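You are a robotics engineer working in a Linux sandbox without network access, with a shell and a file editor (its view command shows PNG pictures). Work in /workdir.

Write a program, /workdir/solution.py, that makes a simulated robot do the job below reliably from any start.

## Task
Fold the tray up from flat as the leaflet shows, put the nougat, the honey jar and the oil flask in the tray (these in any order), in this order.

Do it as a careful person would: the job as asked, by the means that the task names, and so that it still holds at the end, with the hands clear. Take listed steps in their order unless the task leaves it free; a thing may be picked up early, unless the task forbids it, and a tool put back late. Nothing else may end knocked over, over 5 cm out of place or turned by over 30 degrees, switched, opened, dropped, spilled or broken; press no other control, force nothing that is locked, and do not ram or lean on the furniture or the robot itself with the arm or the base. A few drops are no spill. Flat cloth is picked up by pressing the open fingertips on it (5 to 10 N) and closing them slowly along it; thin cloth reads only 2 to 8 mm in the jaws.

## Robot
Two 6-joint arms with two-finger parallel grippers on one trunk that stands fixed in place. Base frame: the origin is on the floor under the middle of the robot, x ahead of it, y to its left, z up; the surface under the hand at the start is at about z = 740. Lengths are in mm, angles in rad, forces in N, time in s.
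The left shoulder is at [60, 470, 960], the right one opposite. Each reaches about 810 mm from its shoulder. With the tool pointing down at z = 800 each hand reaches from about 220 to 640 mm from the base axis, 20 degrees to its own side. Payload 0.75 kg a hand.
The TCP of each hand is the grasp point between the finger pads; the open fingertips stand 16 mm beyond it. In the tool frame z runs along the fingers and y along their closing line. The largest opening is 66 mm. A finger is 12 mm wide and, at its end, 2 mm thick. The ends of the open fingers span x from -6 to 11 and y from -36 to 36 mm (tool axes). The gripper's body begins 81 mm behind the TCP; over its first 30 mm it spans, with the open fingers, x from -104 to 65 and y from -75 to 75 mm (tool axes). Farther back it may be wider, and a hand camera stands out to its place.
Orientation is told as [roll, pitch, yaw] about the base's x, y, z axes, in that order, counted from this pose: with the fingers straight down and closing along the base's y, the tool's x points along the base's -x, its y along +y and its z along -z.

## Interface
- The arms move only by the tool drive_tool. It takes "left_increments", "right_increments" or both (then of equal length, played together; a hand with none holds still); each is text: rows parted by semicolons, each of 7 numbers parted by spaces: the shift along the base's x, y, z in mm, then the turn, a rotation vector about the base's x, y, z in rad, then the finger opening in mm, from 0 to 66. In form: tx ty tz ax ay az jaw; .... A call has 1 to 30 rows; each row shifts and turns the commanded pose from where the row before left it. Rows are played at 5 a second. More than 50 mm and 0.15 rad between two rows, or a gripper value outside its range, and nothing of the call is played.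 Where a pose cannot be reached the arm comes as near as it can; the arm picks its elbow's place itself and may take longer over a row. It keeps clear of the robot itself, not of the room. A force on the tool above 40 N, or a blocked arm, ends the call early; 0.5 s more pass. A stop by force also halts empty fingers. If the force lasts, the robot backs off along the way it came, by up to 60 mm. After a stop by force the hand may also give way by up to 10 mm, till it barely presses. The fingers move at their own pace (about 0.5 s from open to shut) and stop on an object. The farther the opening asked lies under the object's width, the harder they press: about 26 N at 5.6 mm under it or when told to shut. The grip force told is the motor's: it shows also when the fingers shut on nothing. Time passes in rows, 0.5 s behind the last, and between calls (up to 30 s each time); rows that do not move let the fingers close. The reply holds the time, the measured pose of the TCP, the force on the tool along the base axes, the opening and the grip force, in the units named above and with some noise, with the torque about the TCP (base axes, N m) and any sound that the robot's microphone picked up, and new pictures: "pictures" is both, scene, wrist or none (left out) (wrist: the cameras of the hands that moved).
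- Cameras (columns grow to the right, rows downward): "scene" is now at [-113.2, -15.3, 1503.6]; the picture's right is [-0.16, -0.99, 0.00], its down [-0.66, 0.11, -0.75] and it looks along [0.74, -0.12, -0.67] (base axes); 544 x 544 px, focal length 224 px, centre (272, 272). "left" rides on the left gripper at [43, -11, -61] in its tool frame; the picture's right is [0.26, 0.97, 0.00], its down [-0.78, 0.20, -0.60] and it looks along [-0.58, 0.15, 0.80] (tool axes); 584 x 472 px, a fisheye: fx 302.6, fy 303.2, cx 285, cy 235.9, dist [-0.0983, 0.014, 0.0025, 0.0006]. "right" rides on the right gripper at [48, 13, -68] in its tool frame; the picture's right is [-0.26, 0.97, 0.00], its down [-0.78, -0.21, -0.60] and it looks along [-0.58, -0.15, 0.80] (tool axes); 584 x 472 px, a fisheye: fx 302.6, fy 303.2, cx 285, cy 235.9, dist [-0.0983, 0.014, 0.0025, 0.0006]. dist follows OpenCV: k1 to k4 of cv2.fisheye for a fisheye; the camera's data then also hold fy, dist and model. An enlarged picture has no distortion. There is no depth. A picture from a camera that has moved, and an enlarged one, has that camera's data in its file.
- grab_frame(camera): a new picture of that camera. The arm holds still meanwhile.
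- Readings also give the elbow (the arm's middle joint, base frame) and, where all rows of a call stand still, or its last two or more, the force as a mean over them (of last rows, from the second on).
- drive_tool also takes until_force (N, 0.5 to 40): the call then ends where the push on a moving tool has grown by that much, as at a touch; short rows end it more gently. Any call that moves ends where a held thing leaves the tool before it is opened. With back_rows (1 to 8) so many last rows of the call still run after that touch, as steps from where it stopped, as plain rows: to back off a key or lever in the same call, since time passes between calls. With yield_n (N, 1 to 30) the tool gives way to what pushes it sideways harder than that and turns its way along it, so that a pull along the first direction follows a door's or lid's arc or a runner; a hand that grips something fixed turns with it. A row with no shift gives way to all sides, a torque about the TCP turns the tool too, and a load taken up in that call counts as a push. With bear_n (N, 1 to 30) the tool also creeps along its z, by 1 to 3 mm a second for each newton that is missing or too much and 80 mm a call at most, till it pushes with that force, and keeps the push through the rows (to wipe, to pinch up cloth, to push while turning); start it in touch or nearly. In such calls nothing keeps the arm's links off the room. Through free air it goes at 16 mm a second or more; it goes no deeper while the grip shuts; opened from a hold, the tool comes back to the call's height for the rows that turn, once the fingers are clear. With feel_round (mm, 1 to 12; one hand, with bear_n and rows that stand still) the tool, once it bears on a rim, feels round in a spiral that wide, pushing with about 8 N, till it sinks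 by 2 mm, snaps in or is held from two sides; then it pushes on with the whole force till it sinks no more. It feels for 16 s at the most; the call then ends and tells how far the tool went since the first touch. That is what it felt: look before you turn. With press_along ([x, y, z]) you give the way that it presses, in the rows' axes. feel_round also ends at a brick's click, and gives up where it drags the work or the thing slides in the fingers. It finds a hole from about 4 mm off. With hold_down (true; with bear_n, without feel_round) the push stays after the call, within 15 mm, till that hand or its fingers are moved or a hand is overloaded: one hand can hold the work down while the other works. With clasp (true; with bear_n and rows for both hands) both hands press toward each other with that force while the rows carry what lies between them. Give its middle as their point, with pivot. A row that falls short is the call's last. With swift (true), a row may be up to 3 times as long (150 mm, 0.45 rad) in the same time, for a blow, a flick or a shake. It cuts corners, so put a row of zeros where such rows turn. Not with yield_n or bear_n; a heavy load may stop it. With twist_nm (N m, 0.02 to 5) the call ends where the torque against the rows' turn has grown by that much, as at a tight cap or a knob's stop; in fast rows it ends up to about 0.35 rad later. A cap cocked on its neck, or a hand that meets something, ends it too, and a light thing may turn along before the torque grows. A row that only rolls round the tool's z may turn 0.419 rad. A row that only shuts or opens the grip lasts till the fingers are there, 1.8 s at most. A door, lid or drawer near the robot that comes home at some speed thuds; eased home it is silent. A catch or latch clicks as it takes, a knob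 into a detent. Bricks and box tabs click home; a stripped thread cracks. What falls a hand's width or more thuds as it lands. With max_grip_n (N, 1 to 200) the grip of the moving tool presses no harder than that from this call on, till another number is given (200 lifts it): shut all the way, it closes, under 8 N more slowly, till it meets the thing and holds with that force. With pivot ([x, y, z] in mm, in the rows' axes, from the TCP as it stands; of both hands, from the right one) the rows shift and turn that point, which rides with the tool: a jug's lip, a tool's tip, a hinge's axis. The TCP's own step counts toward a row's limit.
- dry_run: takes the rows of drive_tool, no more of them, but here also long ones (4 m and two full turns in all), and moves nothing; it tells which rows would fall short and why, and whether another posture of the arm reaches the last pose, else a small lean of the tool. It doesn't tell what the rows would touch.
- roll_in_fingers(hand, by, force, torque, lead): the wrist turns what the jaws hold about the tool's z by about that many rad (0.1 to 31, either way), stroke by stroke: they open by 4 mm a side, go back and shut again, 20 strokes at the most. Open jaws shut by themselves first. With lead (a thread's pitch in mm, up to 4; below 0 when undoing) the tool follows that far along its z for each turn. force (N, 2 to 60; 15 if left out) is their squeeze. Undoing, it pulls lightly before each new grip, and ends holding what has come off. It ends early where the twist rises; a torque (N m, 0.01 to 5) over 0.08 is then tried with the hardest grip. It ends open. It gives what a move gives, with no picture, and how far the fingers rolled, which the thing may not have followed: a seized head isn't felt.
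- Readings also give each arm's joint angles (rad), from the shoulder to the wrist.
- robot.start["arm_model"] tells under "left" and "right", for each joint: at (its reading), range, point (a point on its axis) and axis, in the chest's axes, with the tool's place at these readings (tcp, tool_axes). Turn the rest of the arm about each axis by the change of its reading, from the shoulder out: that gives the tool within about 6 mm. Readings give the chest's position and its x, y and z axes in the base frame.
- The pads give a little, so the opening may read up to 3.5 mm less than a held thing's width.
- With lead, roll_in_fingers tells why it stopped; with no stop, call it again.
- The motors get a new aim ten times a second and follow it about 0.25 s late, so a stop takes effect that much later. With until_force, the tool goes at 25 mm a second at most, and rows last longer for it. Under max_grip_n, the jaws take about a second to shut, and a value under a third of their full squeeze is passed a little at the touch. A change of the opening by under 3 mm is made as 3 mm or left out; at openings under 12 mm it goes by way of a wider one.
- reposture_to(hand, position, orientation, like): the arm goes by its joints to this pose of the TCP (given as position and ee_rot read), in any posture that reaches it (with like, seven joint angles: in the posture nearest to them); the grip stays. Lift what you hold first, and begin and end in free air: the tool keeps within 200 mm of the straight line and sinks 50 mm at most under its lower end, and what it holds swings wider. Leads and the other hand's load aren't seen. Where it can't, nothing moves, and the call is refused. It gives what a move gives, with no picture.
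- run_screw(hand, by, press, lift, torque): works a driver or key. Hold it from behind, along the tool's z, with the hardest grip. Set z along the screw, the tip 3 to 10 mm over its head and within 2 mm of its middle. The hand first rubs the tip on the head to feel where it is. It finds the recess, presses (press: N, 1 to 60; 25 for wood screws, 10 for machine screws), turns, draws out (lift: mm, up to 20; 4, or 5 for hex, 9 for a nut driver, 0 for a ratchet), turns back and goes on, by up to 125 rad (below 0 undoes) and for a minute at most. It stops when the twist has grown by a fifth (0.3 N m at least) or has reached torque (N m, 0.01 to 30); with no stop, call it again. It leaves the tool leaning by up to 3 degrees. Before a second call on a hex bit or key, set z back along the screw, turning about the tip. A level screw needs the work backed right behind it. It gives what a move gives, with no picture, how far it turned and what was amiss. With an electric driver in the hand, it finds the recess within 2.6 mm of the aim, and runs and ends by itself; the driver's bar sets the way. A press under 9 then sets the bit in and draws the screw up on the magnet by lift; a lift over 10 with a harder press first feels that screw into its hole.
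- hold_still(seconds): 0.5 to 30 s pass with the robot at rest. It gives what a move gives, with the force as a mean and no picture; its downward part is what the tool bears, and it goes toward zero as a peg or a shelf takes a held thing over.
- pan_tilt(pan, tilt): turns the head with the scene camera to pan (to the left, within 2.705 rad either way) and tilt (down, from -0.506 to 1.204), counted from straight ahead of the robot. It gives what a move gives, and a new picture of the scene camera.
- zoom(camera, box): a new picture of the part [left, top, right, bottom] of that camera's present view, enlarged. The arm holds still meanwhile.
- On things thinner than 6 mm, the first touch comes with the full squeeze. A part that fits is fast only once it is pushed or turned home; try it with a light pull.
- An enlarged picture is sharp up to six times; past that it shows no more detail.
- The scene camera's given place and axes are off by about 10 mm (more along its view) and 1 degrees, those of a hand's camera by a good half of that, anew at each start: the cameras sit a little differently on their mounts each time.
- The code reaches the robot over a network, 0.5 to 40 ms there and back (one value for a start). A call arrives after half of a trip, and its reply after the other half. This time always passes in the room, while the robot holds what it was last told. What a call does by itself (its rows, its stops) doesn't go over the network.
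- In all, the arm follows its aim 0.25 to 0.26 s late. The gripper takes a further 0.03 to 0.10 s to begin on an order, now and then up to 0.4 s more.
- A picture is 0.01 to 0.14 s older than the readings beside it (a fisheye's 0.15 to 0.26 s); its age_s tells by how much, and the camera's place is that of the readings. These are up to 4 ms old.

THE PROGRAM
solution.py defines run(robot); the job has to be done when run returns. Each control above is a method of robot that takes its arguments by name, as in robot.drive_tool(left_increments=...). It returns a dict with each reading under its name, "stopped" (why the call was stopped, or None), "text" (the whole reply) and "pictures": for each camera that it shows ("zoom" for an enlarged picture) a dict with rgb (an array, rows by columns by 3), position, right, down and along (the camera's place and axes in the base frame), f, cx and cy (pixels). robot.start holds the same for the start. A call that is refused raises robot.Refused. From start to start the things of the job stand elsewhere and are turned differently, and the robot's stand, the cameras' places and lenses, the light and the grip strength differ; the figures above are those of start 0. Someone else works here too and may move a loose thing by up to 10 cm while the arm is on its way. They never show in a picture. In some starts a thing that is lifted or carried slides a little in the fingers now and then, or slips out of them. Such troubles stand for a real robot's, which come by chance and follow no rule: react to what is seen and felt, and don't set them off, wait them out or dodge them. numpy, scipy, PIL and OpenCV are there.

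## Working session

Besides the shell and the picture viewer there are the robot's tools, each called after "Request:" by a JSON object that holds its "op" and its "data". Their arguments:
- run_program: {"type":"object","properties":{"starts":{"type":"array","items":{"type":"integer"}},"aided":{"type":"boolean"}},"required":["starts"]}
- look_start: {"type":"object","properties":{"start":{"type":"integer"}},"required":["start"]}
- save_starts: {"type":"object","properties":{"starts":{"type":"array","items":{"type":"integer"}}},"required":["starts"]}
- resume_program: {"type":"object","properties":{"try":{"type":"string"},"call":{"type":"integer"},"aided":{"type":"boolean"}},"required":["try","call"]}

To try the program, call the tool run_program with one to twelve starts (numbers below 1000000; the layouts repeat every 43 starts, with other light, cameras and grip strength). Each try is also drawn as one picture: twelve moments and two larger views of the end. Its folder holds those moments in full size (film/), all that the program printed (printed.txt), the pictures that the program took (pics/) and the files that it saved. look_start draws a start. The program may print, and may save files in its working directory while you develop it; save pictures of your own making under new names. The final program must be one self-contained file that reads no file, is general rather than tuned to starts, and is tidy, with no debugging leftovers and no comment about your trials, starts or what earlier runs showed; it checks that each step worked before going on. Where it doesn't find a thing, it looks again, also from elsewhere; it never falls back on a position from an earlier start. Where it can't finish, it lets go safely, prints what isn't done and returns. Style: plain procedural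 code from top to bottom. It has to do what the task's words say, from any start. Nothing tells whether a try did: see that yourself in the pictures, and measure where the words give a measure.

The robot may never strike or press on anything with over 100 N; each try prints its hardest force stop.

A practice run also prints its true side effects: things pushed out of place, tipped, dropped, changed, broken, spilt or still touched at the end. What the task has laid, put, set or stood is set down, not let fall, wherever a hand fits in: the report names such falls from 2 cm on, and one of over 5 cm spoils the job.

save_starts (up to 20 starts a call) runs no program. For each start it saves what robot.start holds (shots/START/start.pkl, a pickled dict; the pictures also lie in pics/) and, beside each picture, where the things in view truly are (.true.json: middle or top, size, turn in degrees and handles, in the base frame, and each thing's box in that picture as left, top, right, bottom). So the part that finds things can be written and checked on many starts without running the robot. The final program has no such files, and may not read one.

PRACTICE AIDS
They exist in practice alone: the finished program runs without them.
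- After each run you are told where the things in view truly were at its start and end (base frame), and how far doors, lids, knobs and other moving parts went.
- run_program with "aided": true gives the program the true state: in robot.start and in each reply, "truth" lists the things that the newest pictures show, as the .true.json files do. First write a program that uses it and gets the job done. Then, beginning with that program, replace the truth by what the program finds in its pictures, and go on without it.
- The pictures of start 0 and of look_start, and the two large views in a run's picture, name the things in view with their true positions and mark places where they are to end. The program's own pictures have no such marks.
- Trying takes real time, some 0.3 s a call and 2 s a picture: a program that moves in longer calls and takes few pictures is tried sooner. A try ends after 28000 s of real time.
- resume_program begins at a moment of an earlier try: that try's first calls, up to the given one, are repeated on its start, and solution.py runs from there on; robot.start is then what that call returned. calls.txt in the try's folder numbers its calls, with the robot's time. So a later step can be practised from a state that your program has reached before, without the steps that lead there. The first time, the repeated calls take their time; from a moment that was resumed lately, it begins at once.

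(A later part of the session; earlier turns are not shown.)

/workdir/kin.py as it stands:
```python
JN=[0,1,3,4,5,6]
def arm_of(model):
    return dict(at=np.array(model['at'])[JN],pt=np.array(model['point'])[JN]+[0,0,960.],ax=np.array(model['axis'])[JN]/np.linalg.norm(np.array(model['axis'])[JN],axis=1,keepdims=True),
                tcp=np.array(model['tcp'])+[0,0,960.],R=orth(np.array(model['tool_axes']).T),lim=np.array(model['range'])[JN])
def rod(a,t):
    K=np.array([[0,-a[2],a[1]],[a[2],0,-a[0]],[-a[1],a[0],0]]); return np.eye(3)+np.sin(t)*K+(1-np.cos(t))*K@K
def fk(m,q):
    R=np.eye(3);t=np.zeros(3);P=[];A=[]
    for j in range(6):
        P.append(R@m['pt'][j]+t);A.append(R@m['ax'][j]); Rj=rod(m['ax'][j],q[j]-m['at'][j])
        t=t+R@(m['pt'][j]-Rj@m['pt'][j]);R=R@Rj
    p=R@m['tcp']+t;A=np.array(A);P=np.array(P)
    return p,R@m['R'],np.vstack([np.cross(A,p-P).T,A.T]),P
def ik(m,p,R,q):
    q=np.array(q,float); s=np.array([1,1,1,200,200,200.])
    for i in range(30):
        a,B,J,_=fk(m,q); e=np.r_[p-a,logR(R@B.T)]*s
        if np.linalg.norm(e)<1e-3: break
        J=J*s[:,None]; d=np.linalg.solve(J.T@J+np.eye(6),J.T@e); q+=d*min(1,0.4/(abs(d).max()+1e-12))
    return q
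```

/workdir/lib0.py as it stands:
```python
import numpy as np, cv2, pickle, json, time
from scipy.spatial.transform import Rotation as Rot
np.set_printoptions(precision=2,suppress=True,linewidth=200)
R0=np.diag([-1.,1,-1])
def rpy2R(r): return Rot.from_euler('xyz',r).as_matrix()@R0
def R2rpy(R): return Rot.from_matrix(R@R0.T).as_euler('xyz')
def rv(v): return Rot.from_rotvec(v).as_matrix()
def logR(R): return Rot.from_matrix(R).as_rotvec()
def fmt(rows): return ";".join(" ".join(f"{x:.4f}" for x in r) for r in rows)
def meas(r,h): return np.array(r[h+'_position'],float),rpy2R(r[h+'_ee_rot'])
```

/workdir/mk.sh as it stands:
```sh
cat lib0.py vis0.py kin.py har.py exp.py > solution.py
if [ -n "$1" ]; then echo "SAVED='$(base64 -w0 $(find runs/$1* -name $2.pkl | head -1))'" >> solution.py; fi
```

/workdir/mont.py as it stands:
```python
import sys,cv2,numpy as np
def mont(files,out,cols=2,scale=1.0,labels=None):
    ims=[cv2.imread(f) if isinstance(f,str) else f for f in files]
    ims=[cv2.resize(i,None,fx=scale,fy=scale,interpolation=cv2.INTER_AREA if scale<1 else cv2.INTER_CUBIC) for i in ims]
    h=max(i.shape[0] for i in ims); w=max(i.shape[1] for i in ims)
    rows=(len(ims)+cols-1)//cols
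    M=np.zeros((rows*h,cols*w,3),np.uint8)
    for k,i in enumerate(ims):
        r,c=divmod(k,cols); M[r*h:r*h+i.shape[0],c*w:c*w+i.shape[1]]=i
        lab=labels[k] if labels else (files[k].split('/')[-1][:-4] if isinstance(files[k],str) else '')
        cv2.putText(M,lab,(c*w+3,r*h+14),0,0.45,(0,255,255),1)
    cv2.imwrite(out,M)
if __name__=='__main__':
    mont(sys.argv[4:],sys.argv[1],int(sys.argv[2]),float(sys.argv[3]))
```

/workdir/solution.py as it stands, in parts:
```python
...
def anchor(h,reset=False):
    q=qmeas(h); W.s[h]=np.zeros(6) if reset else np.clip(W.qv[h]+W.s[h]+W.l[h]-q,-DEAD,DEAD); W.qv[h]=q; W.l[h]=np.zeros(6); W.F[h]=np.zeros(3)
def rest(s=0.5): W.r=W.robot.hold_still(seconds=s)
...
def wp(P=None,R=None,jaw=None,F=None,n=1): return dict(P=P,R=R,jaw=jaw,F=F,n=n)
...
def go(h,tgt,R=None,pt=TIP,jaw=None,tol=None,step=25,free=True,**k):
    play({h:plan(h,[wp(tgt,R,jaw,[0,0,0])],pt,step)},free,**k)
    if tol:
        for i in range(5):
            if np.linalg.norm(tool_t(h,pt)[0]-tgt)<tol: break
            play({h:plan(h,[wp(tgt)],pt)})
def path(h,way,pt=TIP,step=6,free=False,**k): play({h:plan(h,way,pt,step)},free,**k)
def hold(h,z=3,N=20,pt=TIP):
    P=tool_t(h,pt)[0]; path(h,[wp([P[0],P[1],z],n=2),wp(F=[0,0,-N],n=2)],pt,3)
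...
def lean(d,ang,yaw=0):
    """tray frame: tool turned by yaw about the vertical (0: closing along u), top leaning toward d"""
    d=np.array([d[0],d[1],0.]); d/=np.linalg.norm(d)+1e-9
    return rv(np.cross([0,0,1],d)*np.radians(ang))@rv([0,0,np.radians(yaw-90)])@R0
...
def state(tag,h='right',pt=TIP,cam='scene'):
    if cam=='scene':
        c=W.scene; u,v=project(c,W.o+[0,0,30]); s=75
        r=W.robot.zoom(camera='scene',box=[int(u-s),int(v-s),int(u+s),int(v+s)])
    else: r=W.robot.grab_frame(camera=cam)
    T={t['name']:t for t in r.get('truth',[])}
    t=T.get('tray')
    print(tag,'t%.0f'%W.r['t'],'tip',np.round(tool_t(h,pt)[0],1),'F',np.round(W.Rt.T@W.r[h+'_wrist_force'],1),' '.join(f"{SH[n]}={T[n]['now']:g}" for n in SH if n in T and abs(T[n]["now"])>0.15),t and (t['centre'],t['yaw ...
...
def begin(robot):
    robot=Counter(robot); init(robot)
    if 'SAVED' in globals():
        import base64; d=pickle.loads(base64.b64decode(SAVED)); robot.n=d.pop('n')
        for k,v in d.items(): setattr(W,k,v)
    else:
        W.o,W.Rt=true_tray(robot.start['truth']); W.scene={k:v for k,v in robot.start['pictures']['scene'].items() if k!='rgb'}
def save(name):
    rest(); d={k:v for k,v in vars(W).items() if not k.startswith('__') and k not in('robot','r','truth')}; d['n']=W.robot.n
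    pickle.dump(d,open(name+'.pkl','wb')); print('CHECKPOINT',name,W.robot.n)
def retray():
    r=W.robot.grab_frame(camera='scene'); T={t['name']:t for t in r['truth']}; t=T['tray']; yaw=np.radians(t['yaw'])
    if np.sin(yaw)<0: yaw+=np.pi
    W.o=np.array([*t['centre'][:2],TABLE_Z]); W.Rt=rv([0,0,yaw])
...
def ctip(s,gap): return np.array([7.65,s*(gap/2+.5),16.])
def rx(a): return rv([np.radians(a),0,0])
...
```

Request:
{"op": "run_program", "data": {"starts": [0], "aided": true}}

```text
start 0: the program ran to its end; ended at 49 s after 60 calls; force stops 0; side effects: wg tray is still touched; picture: runs/021_start0/film.png
truly, at the start (base frame, mm): tray middle [376.0, -76.0, 741.0], turned 94.0 degrees; nougat middle [436.0, 253.0, 756.0], turned -86.0 degrees; tray inside top [372.0, -76.0, 743.0], turned 94.0 degrees; honey jar middle [325.0, 243.0, 772.0], turned 64.0 degrees; oil flask middle [496.0, -496.0, 803.0], turned -166.0 degrees; tray right inner wall middle [361.0, 128.0, 741.0], turned to 0.0 degrees (shut 90.0, open 0.0); tray right wall top middle [363.0, 98.0, 741.0], turned to 0.0 degrees (shut 90.0, open 0.0); tray right outer wall middle [365.0, 69.0, 741.0], turned to 0.0 degrees (shut 90.0, open 0.0); tray right back ear middle [274.0, 62.0, 741.0], turned to 0.0 degrees (shut 90.0, open 0.0); tray right front ear middle [457.0, 75.0, 741.0], turned to 0.0 degrees (shut 90.0, open 0.0); tray back wall middle [283.0, -83.0, 741.0], turned to 0.0 degrees (shut 90.0, open 0.0); tray left back ear middle [294.0, -227.0, 741.0], turned to 0.0 degrees (shut 90.0, open 0.0); tray left outer wall middle [386.0, -221.0, 741.0], turned to 0.0 degrees (shut 90.0, open 0.0); tray front wall middle [468.0, -69.0, 741.0], turned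 to 0.0 degrees (shut 90.0, open 0.0); tray left wall top middle [388.0, -250.0, 741.0], turned to 0.0 degrees (shut 90.0, open 0.0); tray left inner wall middle [390.0, -280.0, 741.0], turned to 0.0 degrees (shut 90.0, open 0.0)
truly, at the end (base frame, mm): tray middle [375.0, -76.0, 742.0], turned 94.0 degrees; nougat middle [436.0, 253.0, 756.0], turned -86.0 degrees; tray inside top [371.0, -77.0, 743.0], turned 94.0 degrees; honey jar middle [325.0, 243.0, 772.0], turned 64.0 degrees; oil flask middle [496.0, -496.0, 803.0], turned -166.0 degrees; tray right back ear middle [275.0, 62.0, 749.0], turned to 0.0 degrees (shut 90.0, open 0.0); tray back wall middle [283.0, -82.0, 750.0], turned to 18.4 degrees (shut 90.0, open 0.0); tray left back ear middle [294.0, -227.0, 749.0], turned to 0.0 degrees (shut 90.0, open 0.0); tray left outer wall middle [384.0, -221.0, 742.0], turned to 0.1 degrees (shut 90.0, open 0.0); tray right outer wall middle [365.0, 68.0, 742.0], turned to 0.0 degrees (shut 90.0, open 0.0); tray left wall top middle [386.0, -251.0, 742.0], turned to -0.0 degrees (shut 90.0, open 0.0); tray right wall top middle [363.0, 98.0, 742.0], turned to 0.0 degrees (shut 90.0, open 0.0); tray left inner wall middle [388.0, -280.0, 742.0], turned to -0.0 degrees (shut 90.0, open 0.0); tray right inner wall middle [361.0, 127.0, 742.0], turned to -0.0 degrees (shut 90.0, open 0.0); tray left front ear middle [476.0, -215.0, 742.0], turned to 0.0 degrees (shut 90.0, open 0.0); tray front wall middle [468.0, -70.0, 742.0], turned to 0.0 degrees (shut 90.0, open 0.0)
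truly, parts that move: tray right inner wall turns from 90 (shut) to 0 (open) degrees: 0 at the start, 0 to 0 on the way, -0 at the end; tray right wall top turns from 90 (shut) to 0 (open) degrees: 0 at the start, 0 to 0 on the way, 0 at the end; tray right outer wall turns from 90 (shut) to 0 (open) degrees: 0 at the start, 0 to 0 on the way, 0 at the end; tray right back ear turns from 90 (shut) to 0 (open) degrees: 0 at the start, 0 to 0 on the way, 0 at the end; tray right front ear turns from 90 (shut) to 0 (open) degrees: 0 at the start, 0 to 0 on the way, 0 at the end; tray back wall turns from 90 (shut) to 0 (open) degrees: 0 at the start, 0 to 46.7 on the way, 18.4 at the end; tray left back ear turns from 90 (shut) to 0 (open) degrees: 0 at the start, 0 to 0 on the way, 0 at the end; tray left outer wall turns from 90 (shut) to 0 (open) degrees: 0 at the start, 0 to 0.1 on the way, 0.1 at the end
 1.62 -1.6  -2.61] dR [-1.06 -0.01  3.52] 143 0.12
look left dp [ 1.08 -3.34  1.69] dR [-1.53 -0.63  0.  ] 139 0.09
look left dp [ 2.29 -4.11  1.73] dR [-1.44 -0.93  0.24] 126 0.13
above t16 tip [74.4 57.5  6.7] F [ 0.4  0.4 -4.1]  ([376.0, -76.0, 741.0], 94.0, 0)
look right dp [-1.24 -0.99 -3.81] dR [-0.55 -0.55  4.12] 117 0.09
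look right dp [-1.65 -0.25 -3.39] dR [-0.23 -0.36  4.32] 111 0.12
above t26 tip [-74.4  59.    6.6] F [-0.2  1.6 -4.1]  ([376.0, -76.0, 741.0], 94.0, 0)
CHECKPOINT above 31
down t28 tip [76.1 60.2  2.4] F [-3.9 -0.4 10.2]  ([375.0, -76.0, 742.0], 94.0, 0)
[ 75.75 127.14  -0.93]
down t30 tip [-75.3  58.1   2.5] F [-6.5  2.7 20.2]  ([375.0, -76.0, 742.0], 94.0, 0)
[-74.61 125.06  -0.83]
shutA t32 tip [ 76.5 120.9  -0.9] F [ 2.   1.8 15.9]  ([374.0, -75.0, 742.0], 94.0, 0)
    [76.11 65.57  2.22] 54.4 8.6 [-0.05, -0.3, 0.07]
liftA t33 tip [ 77.1 121.3   5.8] F [ 6.4  2.7 12.6] B=7.4 ([374.0, -75.0, 741.0], 94.0, 0)
    [76.67 66.05  2.05] 54.4 8.0 [0.02, -0.59, 0.15]
shutB t35 tip [-74.7 120.5  -1. ] F [-5.7  6.  20.1] B=7.1 ([373.0, -76.0, 742.0], 94.0, 0)
    [-73.41  69.6    1.68] 50.0 15.3 [-0.03, 0.2, 0.22]
openA t36 tip [ 75.9 132.2   7.3] F [ 7.8  5.3 15.9] B=7.1 ([374.0, -76.0, 742.0], 94.0, 0)
    [75.67 67.07  1.94] 64.4 0.1 [0.16, -0.53, 0.32]
CHECKPOINT relay 44
a5 t38 tip [-74.  119.7   3.6] F [-2.2  3.7 12.7] B=12 ([374.0, -76.0, 741.0], 94.0, 0)
    [-72.95  69.11   2.05] 49.6 13.6 [0.11, -0.68, -0.16]
a10 t39 tip [-73.7 119.3   7.8] F [-1.4  4.2 13.4] B=16.7 ([374.0, -76.0, 741.0], 94.0, 0)
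    [-72.66  68.99   2.08] 49.6 14.7 [0.13, -0.78, -0.2]
a15 t40 tip [-73.1 118.5  12. ] F [-0.5  3.5 11.3] B=21.7 ([374.0, -76.0, 741.0], 94.0, 0)
    [-72.    68.92   1.95] 49.6 14.2 [0.14, -0.67, -0.08]
a20 t42 tip [-72.8 117.1  16.4] F [ 0.8  4.  13.1] B=27 ([375.0, -76.0, 741.0], 94.0, 0)
    [-71.79  69.37   2.16] 48.8 13.0 [0.02, -0.72, 0.0]
a30 t43 tip [-72.1 113.7  24.3] F [-0.1  3.1 12.2] B=36.5 ([375.0, -76.0, 741.0], 94.0, 0)
    [-71.03  69.07   2.29] 48.8 13.3 [0.01, -0.64, -0.02]
a40 t44 tip [-71.4 108.4  31.8] F [ 1.4  2.5 12.9] B=46.7 ([375.0, -76.0, 741.0], 94.0, 0)
    [-70.53  68.37   2.13] 48.8 12.7 [0.05, -0.56, -0.05]
open t46 tip [-70.8 116.4  40.6] F [-2.2  7.2 19.5] B=18.4 ([375.0, -76.0, 742.0], 94.0, 0)
    [-70.56  66.49   1.5 ] 62.4 0.0 [-0.12, -0.25, -0.09]
later t49 tip [-70.6 116.2  40.6] F [-3.5  6.1 20.1] B=18.4 ([375.0, -76.0, 742.0], 94.0, 0)
    [-70.6  66.3   1.5] 62.4 0.1 [-0.1, -0.22, -0.12]
```

```bash
cd /workdir && cat >> har.py <<'E'
def arc_tip(th,beta,d=8,L=53.2):
    """(outward, up) of the fingertip from the crease for a wall at th degrees"""
    t=np.radians(th); er=np.array([np.cos(t),np.sin(t)]); E=L*er+1.5*np.array([np.sin(t),-np.cos(t)])+[0,1.5]
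    a=np.radians(max(th,85-beta)); return E-d*np.array([np.cos(a),np.sin(a)])
E
cat > exp.py <<'E'
def run(robot):
    begin(robot)
    L,Rr='left','right'
    U={L:75,Rr:-75}; R={L:rx(-3)@lean([1,0],22,-90),Rr:rx(-3)@lean([-1,0],22,90)}
    S={h:np.sign(R[h][1,1]) for h in U}
    pin=ctip(-S[Rr],50)
    path(Rr,[wp(R=rx(42)@R[Rr])],pin); path(Rr,[wp(jaw=66,n=3)],pin); state('open')
    pin=ctip(-S[Rr],66); pout=ctip(S[Rr],66)
    path(Rr,[wp(F=[0,0,0],n=2)],pin); anchor(Rr); go(Rr,[-75,72,40],R[Rr],pin)
    pa=ctip(-S[L],66)
    path(L,[wp(F=[0,0,0],n=2)],pa); anchor(L); go(L,[75,66,40],pt=pa); go(L,[60,15,40],lean([1,0],25,0),jaw=0); retray(); go(L,[60,15,8],tol=1.5); hold(L,3,22); state('held',L)
    B=rx(-10)@lean([-1,0],22,90); u=-50
    go(Rr,[u,130,30],B,pout); go(Rr,[u,128,9],B,pout,tol=1.5)
    save('push')
    P=lambda th,d=8:[u,66.5+arc_tip(th,10,d)[0],arc_tip(th,10,d)[1]]
    rest_=20
    for top in(60,80,95,110,125,140,155):
        path(Rr,[P(t,10) for t in np.linspace(rest_,top,8)],pout,free=True); state('top%d'%top,Rr,pout)
        rest_=max(15,top-60)
        path(Rr,[P(t,10) for t in np.linspace(top,rest_,8)],pout,free=True); state('   back',Rr,pout)
E
sh mk.sh 021 relay
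```

```text
(no output)
```

Request:
{"op": "resume_program", "data": {"try": "runs/021_start0", "call": 44, "aided": true}}

```text
start 0: the program ran to its end; ended at 106 s after 44 calls; force stops 1, the hardest at 40 N; side effects: wg tray is still touched; wg tray back is still touched; picture: runs/022_start0/film.png
truly, at the start (base frame, mm): tray middle [376.0, -76.0, 741.0], turned 94.0 degrees; nougat middle [436.0, 253.0, 756.0], turned -86.0 degrees; tray inside top [372.0, -76.0, 743.0], turned 94.0 degrees; honey jar middle [325.0, 243.0, 772.0], turned 64.0 degrees; oil flask middle [496.0, -496.0, 803.0], turned -166.0 degrees; tray right inner wall middle [361.0, 128.0, 741.0], turned to 0.0 degrees (shut 90.0, open 0.0); tray right wall top middle [363.0, 98.0, 741.0], turned to 0.0 degrees (shut 90.0, open 0.0); tray right outer wall middle [365.0, 69.0, 741.0], turned to 0.0 degrees (shut 90.0, open 0.0); tray right back ear middle [274.0, 62.0, 741.0], turned to 0.0 degrees (shut 90.0, open 0.0); tray right front ear middle [457.0, 75.0, 741.0], turned to 0.0 degrees (shut 90.0, open 0.0); tray back wall middle [283.0, -83.0, 741.0], turned to 0.0 degrees (shut 90.0, open 0.0); tray left back ear middle [294.0, -227.0, 741.0], turned to 0.0 degrees (shut 90.0, open 0.0); tray left outer wall middle [386.0, -221.0, 741.0], turned to 0.0 degrees (shut 90.0, open 0.0); tray front wall middle [468.0, -69.0, 741.0], turned to 0.0 degrees (shut 90.0, open 0.0); tray left wall top middle [388.0, -250.0, 741.0], turned to 0.0 degrees (shut 90.0, open 0.0); tray left inner wall middle [390.0, -280.0, 741.0], turned to 0.0 degrees (shut 90.0, open 0.0)
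truly, at the end (base frame, mm): tray middle [384.0, -73.0, 741.0], turned 98.0 degrees; nougat middle [436.0, 253.0, 756.0], turned -86.0 degrees; tray inside top [380.0, -74.0, 743.0], turned 98.0 degrees; honey jar middle [325.0, 243.0, 772.0], turned 64.0 degrees; oil flask middle [496.0, -496.0, 803.0], turned -166.0 degrees; tray back wall middle [315.0, -83.0, 768.0], turned to 82.5 degrees (shut 90.0, open 0.0); tray right outer wall middle [364.0, 70.0, 742.0], turned to 0.1 degrees (shut 90.0, open 0.0); tray right back ear middle [295.0, 60.0, 767.0], turned to 0.0 degrees (shut 90.0, open 0.0); tray left back ear middle [336.0, -226.0, 767.0], turned to 0.0 degrees (shut 90.0, open 0.0); tray right wall top middle [359.0, 100.0, 742.0], turned to -0.0 degrees (shut 90.0, open 0.0); tray left outer wall middle [405.0, -217.0, 742.0], turned to 0.0 degrees (shut 90.0, open 0.0); tray front wall middle [477.0, -60.0, 742.0], turned to 0.0 degrees (shut 90.0, open 0.0); tray right front ear middle [455.0, 83.0, 742.0], turned to 0.0 degrees (shut 90.0, open 0.0); tray right inner wall middle [355.0, 129.0, 742.0], turned to -0.0 degrees (shut 90.0, open 0.0); tray left wall top middle [409.0, -246.0, 742.0], turned to -0.0 degrees (shut 90.0, open 0.0); tray left inner wall middle [414.0, -275.0, 742.0], turned to -0.0 degrees (shut 90.0, open 0.0)
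truly, parts that move: tray right inner wall turns from 90 (shut) to 0 (open) degrees: 0 at the start, 0 to 0 on the way, -0 at the end; tray right wall top turns from 90 (shut) to 0 (open) degrees: 0 at the start, 0 to 0 on the way, -0 at the end; tray right outer wall turns from 90 (shut) to 0 (open) degrees: 0 at the start, 0 to 0.1 on the way, 0.1 at the end; tray right back ear turns from 90 (shut) to 0 (open) degrees: 0 at the start, 0 to 0 on the way, 0 at the end; tray right front ear turns from 90 (shut) to 0 (open) degrees: 0 at the start, 0 to 0 on the way, 0 at the end; tray back wall turns from 90 (shut) to 0 (open) degrees: 0 at the start, 0 to 130.7 on the way, 82.5 at the end; tray left back ear turns from 90 (shut) to 0 (open) degrees: 0 at the start, 0 to 0 on the way, 0 at the end; tray left outer wall turns from 90 (shut) to 0 (open) degrees: 0 at the start, 0 to 0.1 on the way, 0 at the end
  stopped stopped in row 1 (right hand): the force on the tool passed its limit at 40 N (the readings are from after the stop); the commanded pose is now the measured one
open t40 tip [-65.7  90.5  24.1] F [ 0.2 -0.8  2. ] B=19.9 ([375.0, -76.0, 741.0], 94.0, 0)
held t53 tip [60.8 14.9  1.5] F [ 2.6  1.5 26.9] B=19.9 ([375.0, -76.0, 741.0], 94.0, 0)
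CHECKPOINT push 60
top60 t58 tip [-48.1 102.   29.9] F [-2.2  5.9 -5.6] B=46.8 ([376.0, -76.0, 741.0], 94.0, 0)
   back t61 tip [-47.8 110.7  11.4] F [0.1 2.5 3.4] B=26.2 ([377.0, -76.0, 741.0], 94.0, 0)
top80 t65 tip [-50.9  78.6  38.4] F [-5.1  8.  -2.9] B=73.5 ([377.0, -76.0, 741.0], 95.0, 0)
   back t68 tip [-53.  104.5  10.7] F [ 0.  -1.2  2. ] B=36.4 ([377.0, -76.0, 741.0], 95.0, 0)
top95 t72 tip [-46.4  75.3  40.2] F [-4.4  8.4  3.5] B=77.7 ([377.0, -76.0, 741.0], 95.0, 0)
   back t76 tip [-53.8  98.9  21.7] F [ 0.1 -0.8  2.1] B=43.3 ([378.0, -76.0, 741.0], 95.0, 0)
top110 t80 tip [-45.3  63.5  40.1] F [-5.1 10.1  4.7] B=90.8 ([378.0, -76.0, 741.0], 95.0, 0)
   back t84 tip [-54.   88.5  33.3] F [ 1.1 -0.1  0.4] B=53.7 ([382.0, -75.0, 741.0], 97.0, 0)
top125 t88 tip [-44.3  52.2  37.1] F [-4.5  9.5  5.1] B=100.2 ([382.0, -75.0, 741.0], 97.0, 0)
   back t91 tip [-55.5  79.7  38.6] F [ 2.6 -3.5 -3.2] B=64.4 ([382.0, -75.0, 741.0], 97.0, 0)
top140 t95 tip [-44.   36.1  33.6] F [-3.4  6.8  7.5] B=124.8 ([382.0, -75.0, 741.0], 97.0, 0)
   back t99 tip [-53.5  69.8  41.2] F [ 4.2 -4.4 -3.2] B=75.7 ([382.0, -75.0, 741.0], 97.0, 0)
top155 t103 tip [-44.2  31.5  30.2] F [-13.1  16.   24.9] B=130.7 ([383.0, -74.0, 741.0], 98.0, 0)
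   back t106 tip [-53.   60.1  34.8] F [ 3.2 -4.2 -3.7] B=82.5 ([384.0, -73.0, 741.0], 98.0, 0)
```

```bash
cd /workdir && cat > exp.py <<'E'
def run(robot):
    begin(robot)
    L,Rr='left','right'
    B=rx(-10)@lean([-1,0],22,90); u=-30
    pout=ctip(np.sign(B[1,1]),66)
    P=lambda th,d=8:[u,66.5+arc_tip(th,10,d)[0],arc_tip(th,10,d)[1]]
    Ft=lambda th,f:[0,-f*np.sin(np.radians(th)),f*np.cos(np.radians(th))]
    rest_=20
    for top,wait in((90,0),(90,10),(110,0),(120,0),(130,0),(130,0),(130,10),(140,0)):
        path(Rr,[wp(P(t,10),F=Ft(t,5)) for t in np.linspace(rest_,top,10)],pout,step=12); 
        if wait: rest(wait)
        state('top%d'%top,Rr,pout)
        rest_=40
        path(Rr,[wp(P(t,10),F=[0,0,0]) for t in np.linspace(top,rest_,10)],pout,step=12,free=True); state('   back',Rr,pout)
    rest(10); state('later')
E
sh mk.sh 022 push
```

```text
(no output)
```

Request:
{"op": "resume_program", "data": {"try": "runs/022_start0", "call": 60, "aided": true}}

```text
start 0: the program ran to its end; ended at 129 s after 36 calls; force stops 1, the hardest at 40 N; side effects: wg tray is still touched; picture: runs/023_start0/film.png
truly, at the start (base frame, mm): tray middle [376.0, -76.0, 741.0], turned 94.0 degrees; nougat middle [436.0, 253.0, 756.0], turned -86.0 degrees; tray inside top [372.0, -76.0, 743.0], turned 94.0 degrees; honey jar middle [325.0, 243.0, 772.0], turned 64.0 degrees; oil flask middle [496.0, -496.0, 803.0], turned -166.0 degrees; tray right inner wall middle [361.0, 128.0, 741.0], turned to 0.0 degrees (shut 90.0, open 0.0); tray right wall top middle [363.0, 98.0, 741.0], turned to 0.0 degrees (shut 90.0, open 0.0); tray right outer wall middle [365.0, 69.0, 741.0], turned to 0.0 degrees (shut 90.0, open 0.0); tray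 right back ear middle [274.0, 62.0, 741.0], turned to 0.0 degrees (shut 90.0, open 0.0); tray right front ear middle [457.0, 75.0, 741.0], turned to 0.0 degrees (shut 90.0, open 0.0); tray back wall middle [283.0, -83.0, 741.0], turned to 0.0 degrees (shut 90.0, open 0.0); tray left back ear middle [294.0, -227.0, 741.0], turned to 0.0 degrees (shut 90.0, open 0.0); tray left outer wall middle [386.0, -221.0, 741.0], turned to 0.0 degrees (shut 90.0, open 0.0); tray front wall middle [468.0, -69.0, 741.0], turned to 0.0 degrees (shut 90.0, open 0.0); tray left wall top middle [388.0, -250.0, 741.0], turned to 0.0 degrees (shut 90.0, open 0.0); tray left inner wall middle [390.0, -280.0, 741.0], turned to 0.0 degrees (shut 90.0, open 0.0)
truly, at the end (base frame, mm): tray middle [379.0, -75.0, 741.0], turned 95.0 degrees; nougat middle [436.0, 253.0, 756.0], turned -86.0 degrees; tray inside top [375.0, -75.0, 743.0], turned 95.0 degrees; honey jar middle [325.0, 243.0, 772.0], turned 64.0 degrees; oil flask middle [496.0, -496.0, 803.0], turned -166.0 degrees; tray back wall middle [306.0, -82.0, 767.0], turned to 75.0 degrees (shut 90.0, open 0.0); tray right outer wall middle [365.0, 69.0, 742.0], turned to 0.0 degrees (shut 90.0, open 0.0); tray right back ear middle [292.0, 62.0, 766.0], turned to 0.0 degrees (shut 90.0, open 0.0); tray right wall top middle [362.0, 99.0, 742.0], turned to -0.0 degrees (shut 90.0, open 0.0); tray left back ear middle [320.0, -226.0, 766.0], turned to 0.0 degrees (shut 90.0, open 0.0); tray front wall middle [472.0, -66.0, 742.0], turned to 0.0 degrees (shut 90.0, open 0.0); tray right front ear middle [457.0, 78.0, 742.0], turned to 0.0 degrees (shut 90.0, open 0.0); tray right inner wall middle [360.0, 128.0, 742.0], turned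 to -0.0 degrees (shut 90.0, open 0.0); tray left outer wall middle [393.0, -219.0, 742.0], turned to 0.0 degrees (shut 90.0, open 0.0); tray left wall top middle [396.0, -249.0, 742.0], turned to -0.0 degrees (shut 90.0, open 0.0); tray left inner wall middle [398.0, -278.0, 742.0], turned to -0.0 degrees (shut 90.0, open 0.0)
truly, parts that move: tray right inner wall turns from 90 (shut) to 0 (open) degrees: 0 at the start, 0 to 0 on the way, -0 at the end; tray right wall top turns from 90 (shut) to 0 (open) degrees: 0 at the start, 0 to 0 on the way, -0 at the end; tray right outer wall turns from 90 (shut) to 0 (open) degrees: 0 at the start, 0 to 0 on the way, 0 at the end; tray right back ear turns from 90 (shut) to 0 (open) degrees: 0 at the start, 0 to 0 on the way, 0 at the end; tray right front ear turns from 90 (shut) to 0 (open) degrees: 0 at the start, 0 to 0 on the way, 0 at the end; tray back wall turns from 90 (shut) to 0 (open) degrees: 0 at the start, 0 to 129.7 on the way, 75 at the end; tray left back ear turns from 90 (shut) to 0 (open) degrees: 0 at the start, 0 to 0 on the way, 0 at the end; tray left outer wall turns from 90 (shut) to 0 (open) degrees: 0 at the start, 0 to 0.1 on the way, 0 at the end
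top90 t59 tip [-26.3  68.3  43.5] F [-4.   9.5  1.5] B=88.2 ([376.0, -76.0, 741.0], 94.0, 0)
   back t61 tip [-28.2 103.6  25.1] F [ 0.3 -1.1  3.3] B=43.1 ([377.0, -76.0, 741.0], 94.0, 0)
top90 t74 tip [-28.7  67.9  42.3] F [-1.5  7.7  2.6] B=87.9 ([377.0, -76.0, 741.0], 94.0, 0)
   back t77 tip [-30.  106.3  22.4] F [ 0.  -0.8  2.1] B=49.8 ([377.0, -76.0, 741.0], 94.0, 0)
top110 t80 tip [-30.6  54.   38.5] F [-5.8  8.1  4.4] B=108.4 ([377.0, -76.0, 741.0], 94.0, 0)
   back t82 tip [-30.2 105.7  22.7] F [ 1.2 -1.1  2.1] B=54.5 ([377.0, -76.0, 741.0], 94.0, 0)
top120 t85 tip [-31.7  45.9  36.8] F [-3.2  6.7  5.5] B=120.4 ([377.0, -76.0, 741.0], 94.0, 0)
   back t87 tip [-31.  107.3  22.2] F [ 0.9 -1.2  2.5] B=60.4 ([377.0, -76.0, 741.0], 94.0, 0)
top130 t90 tip [-32.2  43.8  34.1] F [-9.3 11.6 15.2] B=123.8 ([377.0, -76.0, 741.0], 95.0, 0)
   back t92 tip [-31.2 108.6  22. ] F [ 0.3 -1.8  2.2] B=68.6 ([377.0, -76.0, 741.0], 95.0, 0)
top130 t95 tip [-32.3  42.3  34.6] F [-8.9 11.6 14.5] B=124.6 ([378.0, -76.0, 741.0], 95.0, 0)
   back t98 tip [-32.1 103.9  23.1] F [ 0.5 -0.2  1.2] B=82.7 ([378.0, -76.0, 741.0], 95.0, 0)
top130 t111 tip [-29.8  42.8  33. ] F [-5.7  8.6 11.5] B=125.1 ([378.0, -76.0, 741.0], 95.0, 0)
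   back t113 tip [-27.7 108.8  22.5] F [ 0.8 -0.7  2.5] B=74 ([378.0, -76.0, 741.0], 95.0, 0)
top140 t116 tip [-30.7  39.2  30.6] F [-11.9  14.1  20.7] B=129.7 ([379.0, -75.0, 741.0], 95.0, 0)
   back t118 tip [-30.4 108.1  20.7] F [ 0.3 -1.2  2.8] B=75 ([379.0, -75.0, 741.0], 95.0, 0)
later t129 tip [-26.3  76.7  26.2] F [-0.3 -0.8  1.5] B=75 ([379.0, -75.0, 741.0], 95.0, 0)
```

```bash
cd /workdir && cat > exp.py <<'E'
def run(robot):
    begin(robot)
    L,Rr='left','right'
    path(L,[wp(F=[0,0,0],n=2)]); anchor(L); go(L,[60,15,20]); go(L,[60,-25,20]); go(L,[60,-25,8],tol=1.5); hold(L,3,25); state('held',L)
    B=rx(-10)@lean([-1,0],22,90); u=-30
    pout=ctip(np.sign(B[1,1]),66)
    P=lambda th,d=8:[u,66.5+arc_tip(th,10,d)[0],arc_tip(th,10,d)[1]]
    Ft=lambda th,f:[0,-f*np.sin(np.radians(th)),f*np.cos(np.radians(th))]
    rest_=20
    for top,wait in((120,0),(120,0),(120,0),(120,5),(120,30),(130,0),(140,0),(150,0),(160,0),(170,0)):
        path(Rr,[wp(P(t,10),F=Ft(t,5)) for t in np.linspace(rest_,top,10)],pout,step=12); 
        if wait: rest(wait)
        state('top%d'%top,Rr,pout)
        rest_=40
        path(Rr,[wp(P(t,10),F=[0,0,0]) for t in np.linspace(top,rest_,10)],pout,step=12,free=True); state('   back',Rr,pout)
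    rest(10); state('later')
E
sh mk.sh 022 push
```

```text
(no output)
```

Request:
{"op": "resume_program", "data": {"try": "runs/022_start0", "call": 60, "aided": true}}

```text
start 0: the program ran to its end; ended at 162 s after 51 calls; force stops 1, the hardest at 40 N; side effects: wg tray is still touched; wg tray back is still touched; picture: runs/024_start0/film.png
truly, at the start (base frame, mm): tray middle [376.0, -76.0, 741.0], turned 94.0 degrees; nougat middle [436.0, 253.0, 756.0], turned -86.0 degrees; tray inside top [372.0, -76.0, 743.0], turned 94.0 degrees; honey jar middle [325.0, 243.0, 772.0], turned 64.0 degrees; oil flask middle [496.0, -496.0, 803.0], turned -166.0 degrees; tray right inner wall middle [361.0, 128.0, 741.0], turned to 0.0 degrees (shut 90.0, open 0.0); tray right wall top middle [363.0, 98.0, 741.0], turned to 0.0 degrees (shut 90.0, open 0.0); tray right outer wall middle [365.0, 69.0, 741.0], turned to 0.0 degrees (shut 90.0, open 0.0); tray right back ear middle [274.0, 62.0, 741.0], turned to 0.0 degrees (shut 90.0, open 0.0); tray right front ear middle [457.0, 75.0, 741.0], turned to 0.0 degrees (shut 90.0, open 0.0); tray back wall middle [283.0, -83.0, 741.0], turned to 0.0 degrees (shut 90.0, open 0.0); tray left back ear middle [294.0, -227.0, 741.0], turned to 0.0 degrees (shut 90.0, open 0.0); tray left outer wall middle [386.0, -221.0, 741.0], turned to 0.0 degrees (shut 90.0, open 0.0); tray front wall middle [468.0, -69.0, 741.0], turned to 0.0 degrees (shut 90.0, open 0.0); tray left wall top middle [388.0, -250.0, 741.0], turned to 0.0 degrees (shut 90.0, open 0.0); tray left inner wall middle [390.0, -280.0, 741.0], turned to 0.0 degrees (shut 90.0, open 0.0)
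truly, at the end (base frame, mm): tray middle [407.0, -71.0, 742.0], turned 98.0 degrees; nougat middle [436.0, 253.0, 756.0], turned -86.0 degrees; tray inside top [403.0, -72.0, 743.0], turned 98.0 degrees; honey jar middle [325.0, 243.0, 772.0], turned 64.0 degrees; oil flask middle [496.0, -496.0, 803.0], turned -166.0 degrees; tray back wall middle [333.0, -82.0, 767.0], turned to 71.2 degrees (shut 90.0, open 0.0); tray right outer wall middle [386.0, 72.0, 742.0], turned to 0.0 degrees (shut 90.0, open 0.0); tray right wall top middle [382.0, 102.0, 742.0], turned to 0.0 degrees (shut 90.0, open 0.0); tray right back ear middle [306.0, 59.0, 763.0], turned to -13.4 degrees (shut 90.0, open 0.0); tray front wall middle [499.0, -58.0, 742.0], turned to 0.1 degrees (shut 90.0, open 0.0); tray right front ear middle [477.0, 85.0, 742.0], turned to 0.4 degrees (shut 90.0, open 0.0); tray left back ear middle [348.0, -225.0, 763.0], turned to -13.4 degrees (shut 90.0, open 0.0); tray right inner wall middle [377.0, 131.0, 742.0], turned to 0.0 degrees (shut 90.0, open 0.0); tray left outer wall middle [428.0, -215.0, 742.0], turned to 0.0 degrees (shut 90.0, open 0.0); tray left wall top middle [433.0, -244.0, 742.0], turned to 0.0 degrees (shut 90.0, open 0.0); tray left inner wall middle [437.0, -274.0, 742.0], turned to 0.0 degrees (shut 90.0, open 0.0)
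truly, parts that move: tray right inner wall turns from 90 (shut) to 0 (open) degrees: 0 at the start, 0 to 0 on the way, 0 at the end; tray right wall top turns from 90 (shut) to 0 (open) degrees: 0 at the start, 0 to 0 on the way, 0 at the end; tray right outer wall turns from 90 (shut) to 0 (open) degrees: 0 at the start, 0 to 0.7 on the way, 0 at the end; tray right back ear turns from 90 (shut) to 0 (open) degrees: 0 at the start, -35.1 to 0 on the way, -13.4 at the end; tray right front ear turns from 90 (shut) to 0 (open) degrees: 0 at the start, 0 to 0.5 on the way, 0.4 at the end; tray back wall turns from 90 (shut) to 0 (open) degrees: 0 at the start, 0 to 148.2 on the way, 71.2 at the end; tray left back ear turns from 90 (shut) to 0 (open) degrees: 0 at the start, -35.1 to 0 on the way, -13.4 at the end; tray left outer wall turns from 90 (shut) to 0 (open) degrees: 0 at the start, 0 to 0.2 on the way, 0 at the end
held t61 tip [ 60.  -25.    1.4] F [-1.7 -1.6 31.7] B=19.9 ([375.0, -77.0, 741.0], 94.0, 0)
top120 t64 tip [-27.   45.   38.3] F [-2.   7.6  5.2] B=121.9 ([376.0, -77.0, 741.0], 94.0, 0)
   back t67 tip [-28.7 103.   24.6] F [ 1.9 -0.6  1.3] B=60.8 ([376.0, -77.0, 741.0], 94.0, 0)
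top120 t70 tip [-31.4  45.1  36.5] F [-4.   7.6  4.8] B=122.8 ([376.0, -77.0, 741.0], 94.0, 0)
   back t72 tip [-29.2 107.4  23.1] F [ 0.6 -1.7  0.7] B=64.4 ([376.0, -77.0, 741.0], 94.0, 0)
top120 t75 tip [-31.8  45.5  36.9] F [-3.9  7.9  4.1] B=122.8 ([376.0, -77.0, 741.0], 94.0, 0)
   back t77 tip [-30.7 105.4  23.1] F [ 1.  -0.6  2.6] B=66.6 ([376.0, -77.0, 741.0], 94.0, 0)
top120 t85 tip [-31.5  43.9  36.4] F [-3.4  6.1  3.6] B=125 ([376.0, -77.0, 741.0], 94.0, 0)
   back t88 tip [-29.1 106.1  23. ] F [ 0.5 -1.2  2.2] B=73 ([376.0, -77.0, 741.0], 94.0, 0)
top120 t121 tip [-31.6  44.   35.4] F [-0.9  4.5  4.3] B=125.2 ([376.0, -77.0, 741.0], 94.0, 0)
   back t123 tip [-29.6 106.2  21.9] F [ 0.7 -2.1  1.8] B=74.1 ([376.0, -77.0, 741.0], 94.0, 0)
top130 t126 tip [-34.4  40.7  31.5] F [-4.3  6.4  5.3] B=132.4 ([376.0, -77.0, 741.0], 94.0, 0)
   back t129 tip [-31.1 108.8  21.5] F [ 0.2 -1.2  2.6] B=75.5 ([376.0, -77.0, 741.0], 94.0, 0)
top140 t131 tip [-34.6  36.5  27.4] F [-8.9 11.4 13.4] B=140.4 LB=-9.3 RB=-9.3 ([376.0, -77.0, 741.0], 94.0, 0)
   back t134 tip [-31.9 107.3  21.4] F [ 0.8 -1.3  1.7] B=78.3 LB=-0.4 RB=-0.4 ([376.0, -77.0, 741.0], 94.0, 0)
top150 t136 tip [-32.7  34.1  25.5] F [-13.4  14.7  24.2] B=144.3 LB=-17.9 RB=-17.9 ([376.0, -76.0, 741.0], 94.0, 0)
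   back t139 tip [-31.7 109.2  21.7] F [ 1.6 -0.3  1.8] B=81.1 LB=-9.4 RB=-9.4 ([376.0, -76.0, 741.0], 94.0, 0)
  stopped stopped in row 12 (right hand): the force on the tool passed its limit at 40 N (the readings are from after the stop); the commanded pose is now the measured one
top160 t142 tip [-33.5  31.9  23.6] F [-2.9  2.2  6.4] B=148.2 Ro=0.7 LB=-35.1 RF=0.5 RB=-35.1 ([376.0, -76.0, 741.0], 94.0, 0)
   back t145 tip [-30.8 104.8  25.4] F [ 0.3 -1.2  2.5] B=84 Lo=0.2 Ro=0.6 LB=-14.3 RF=0.5 RB=-14.3 ([380.0, -75.0, 741.0], 95.0, 0)
top170 t148 tip [-32.9  27.3   2.8] F [-3.1  3.8  2.3] B=84 LB=-14.3 RF=0.4 RB=-14.3 ([414.0, -70.0, 741.0], 99.0, 0)
   back t151 tip [-29.8 105.4  25. ] F [ 0.9 -1.4  2.3] B=71.3 LB=-13.5 RF=0.4 RB=-13.5 ([409.0, -71.0, 741.0], 99.0, 0)
later t162 tip [-25.9  74.3  30.1] F [ 0.4 -0.7  2.2] B=71.2 LB=-13.4 RF=0.4 RB=-13.4 ([407.0, -71.0, 742.0], 98.0, 0)
```

```bash
cd /workdir && ls runs/024_start0/pics | grep png | tr '\n' ' '; ls runs/024_start0/film; python3 mont.py tmp/m.png 2 1.0 $(ls runs/024_start0/pics/*_zoom.png | sed -n '2p;15p')
```

```text
080_zoom.png 082_zoom.png 085_zoom.png 087_zoom.png 090_zoom.png 092_zoom.png 095_zoom.png 099_zoom.png 101_zoom.png 106_zoom.png 108_zoom.png 110_zoom.png 113_zoom.png 115_zoom.png 117_zoom.png 120_zoom.png 122_zoom.png 124_zoom.png 127_zoom.png 129_zoom.png 131_zoom.png 134_zoom.png 00_55s.png
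01_60s.png
02_67s.png
03_72s.png
04_77s.png
05_85s.png
06_121s.png
07_129s.png
08_136s.png
09_145s.png
10_162s.png
11_162s.png
```

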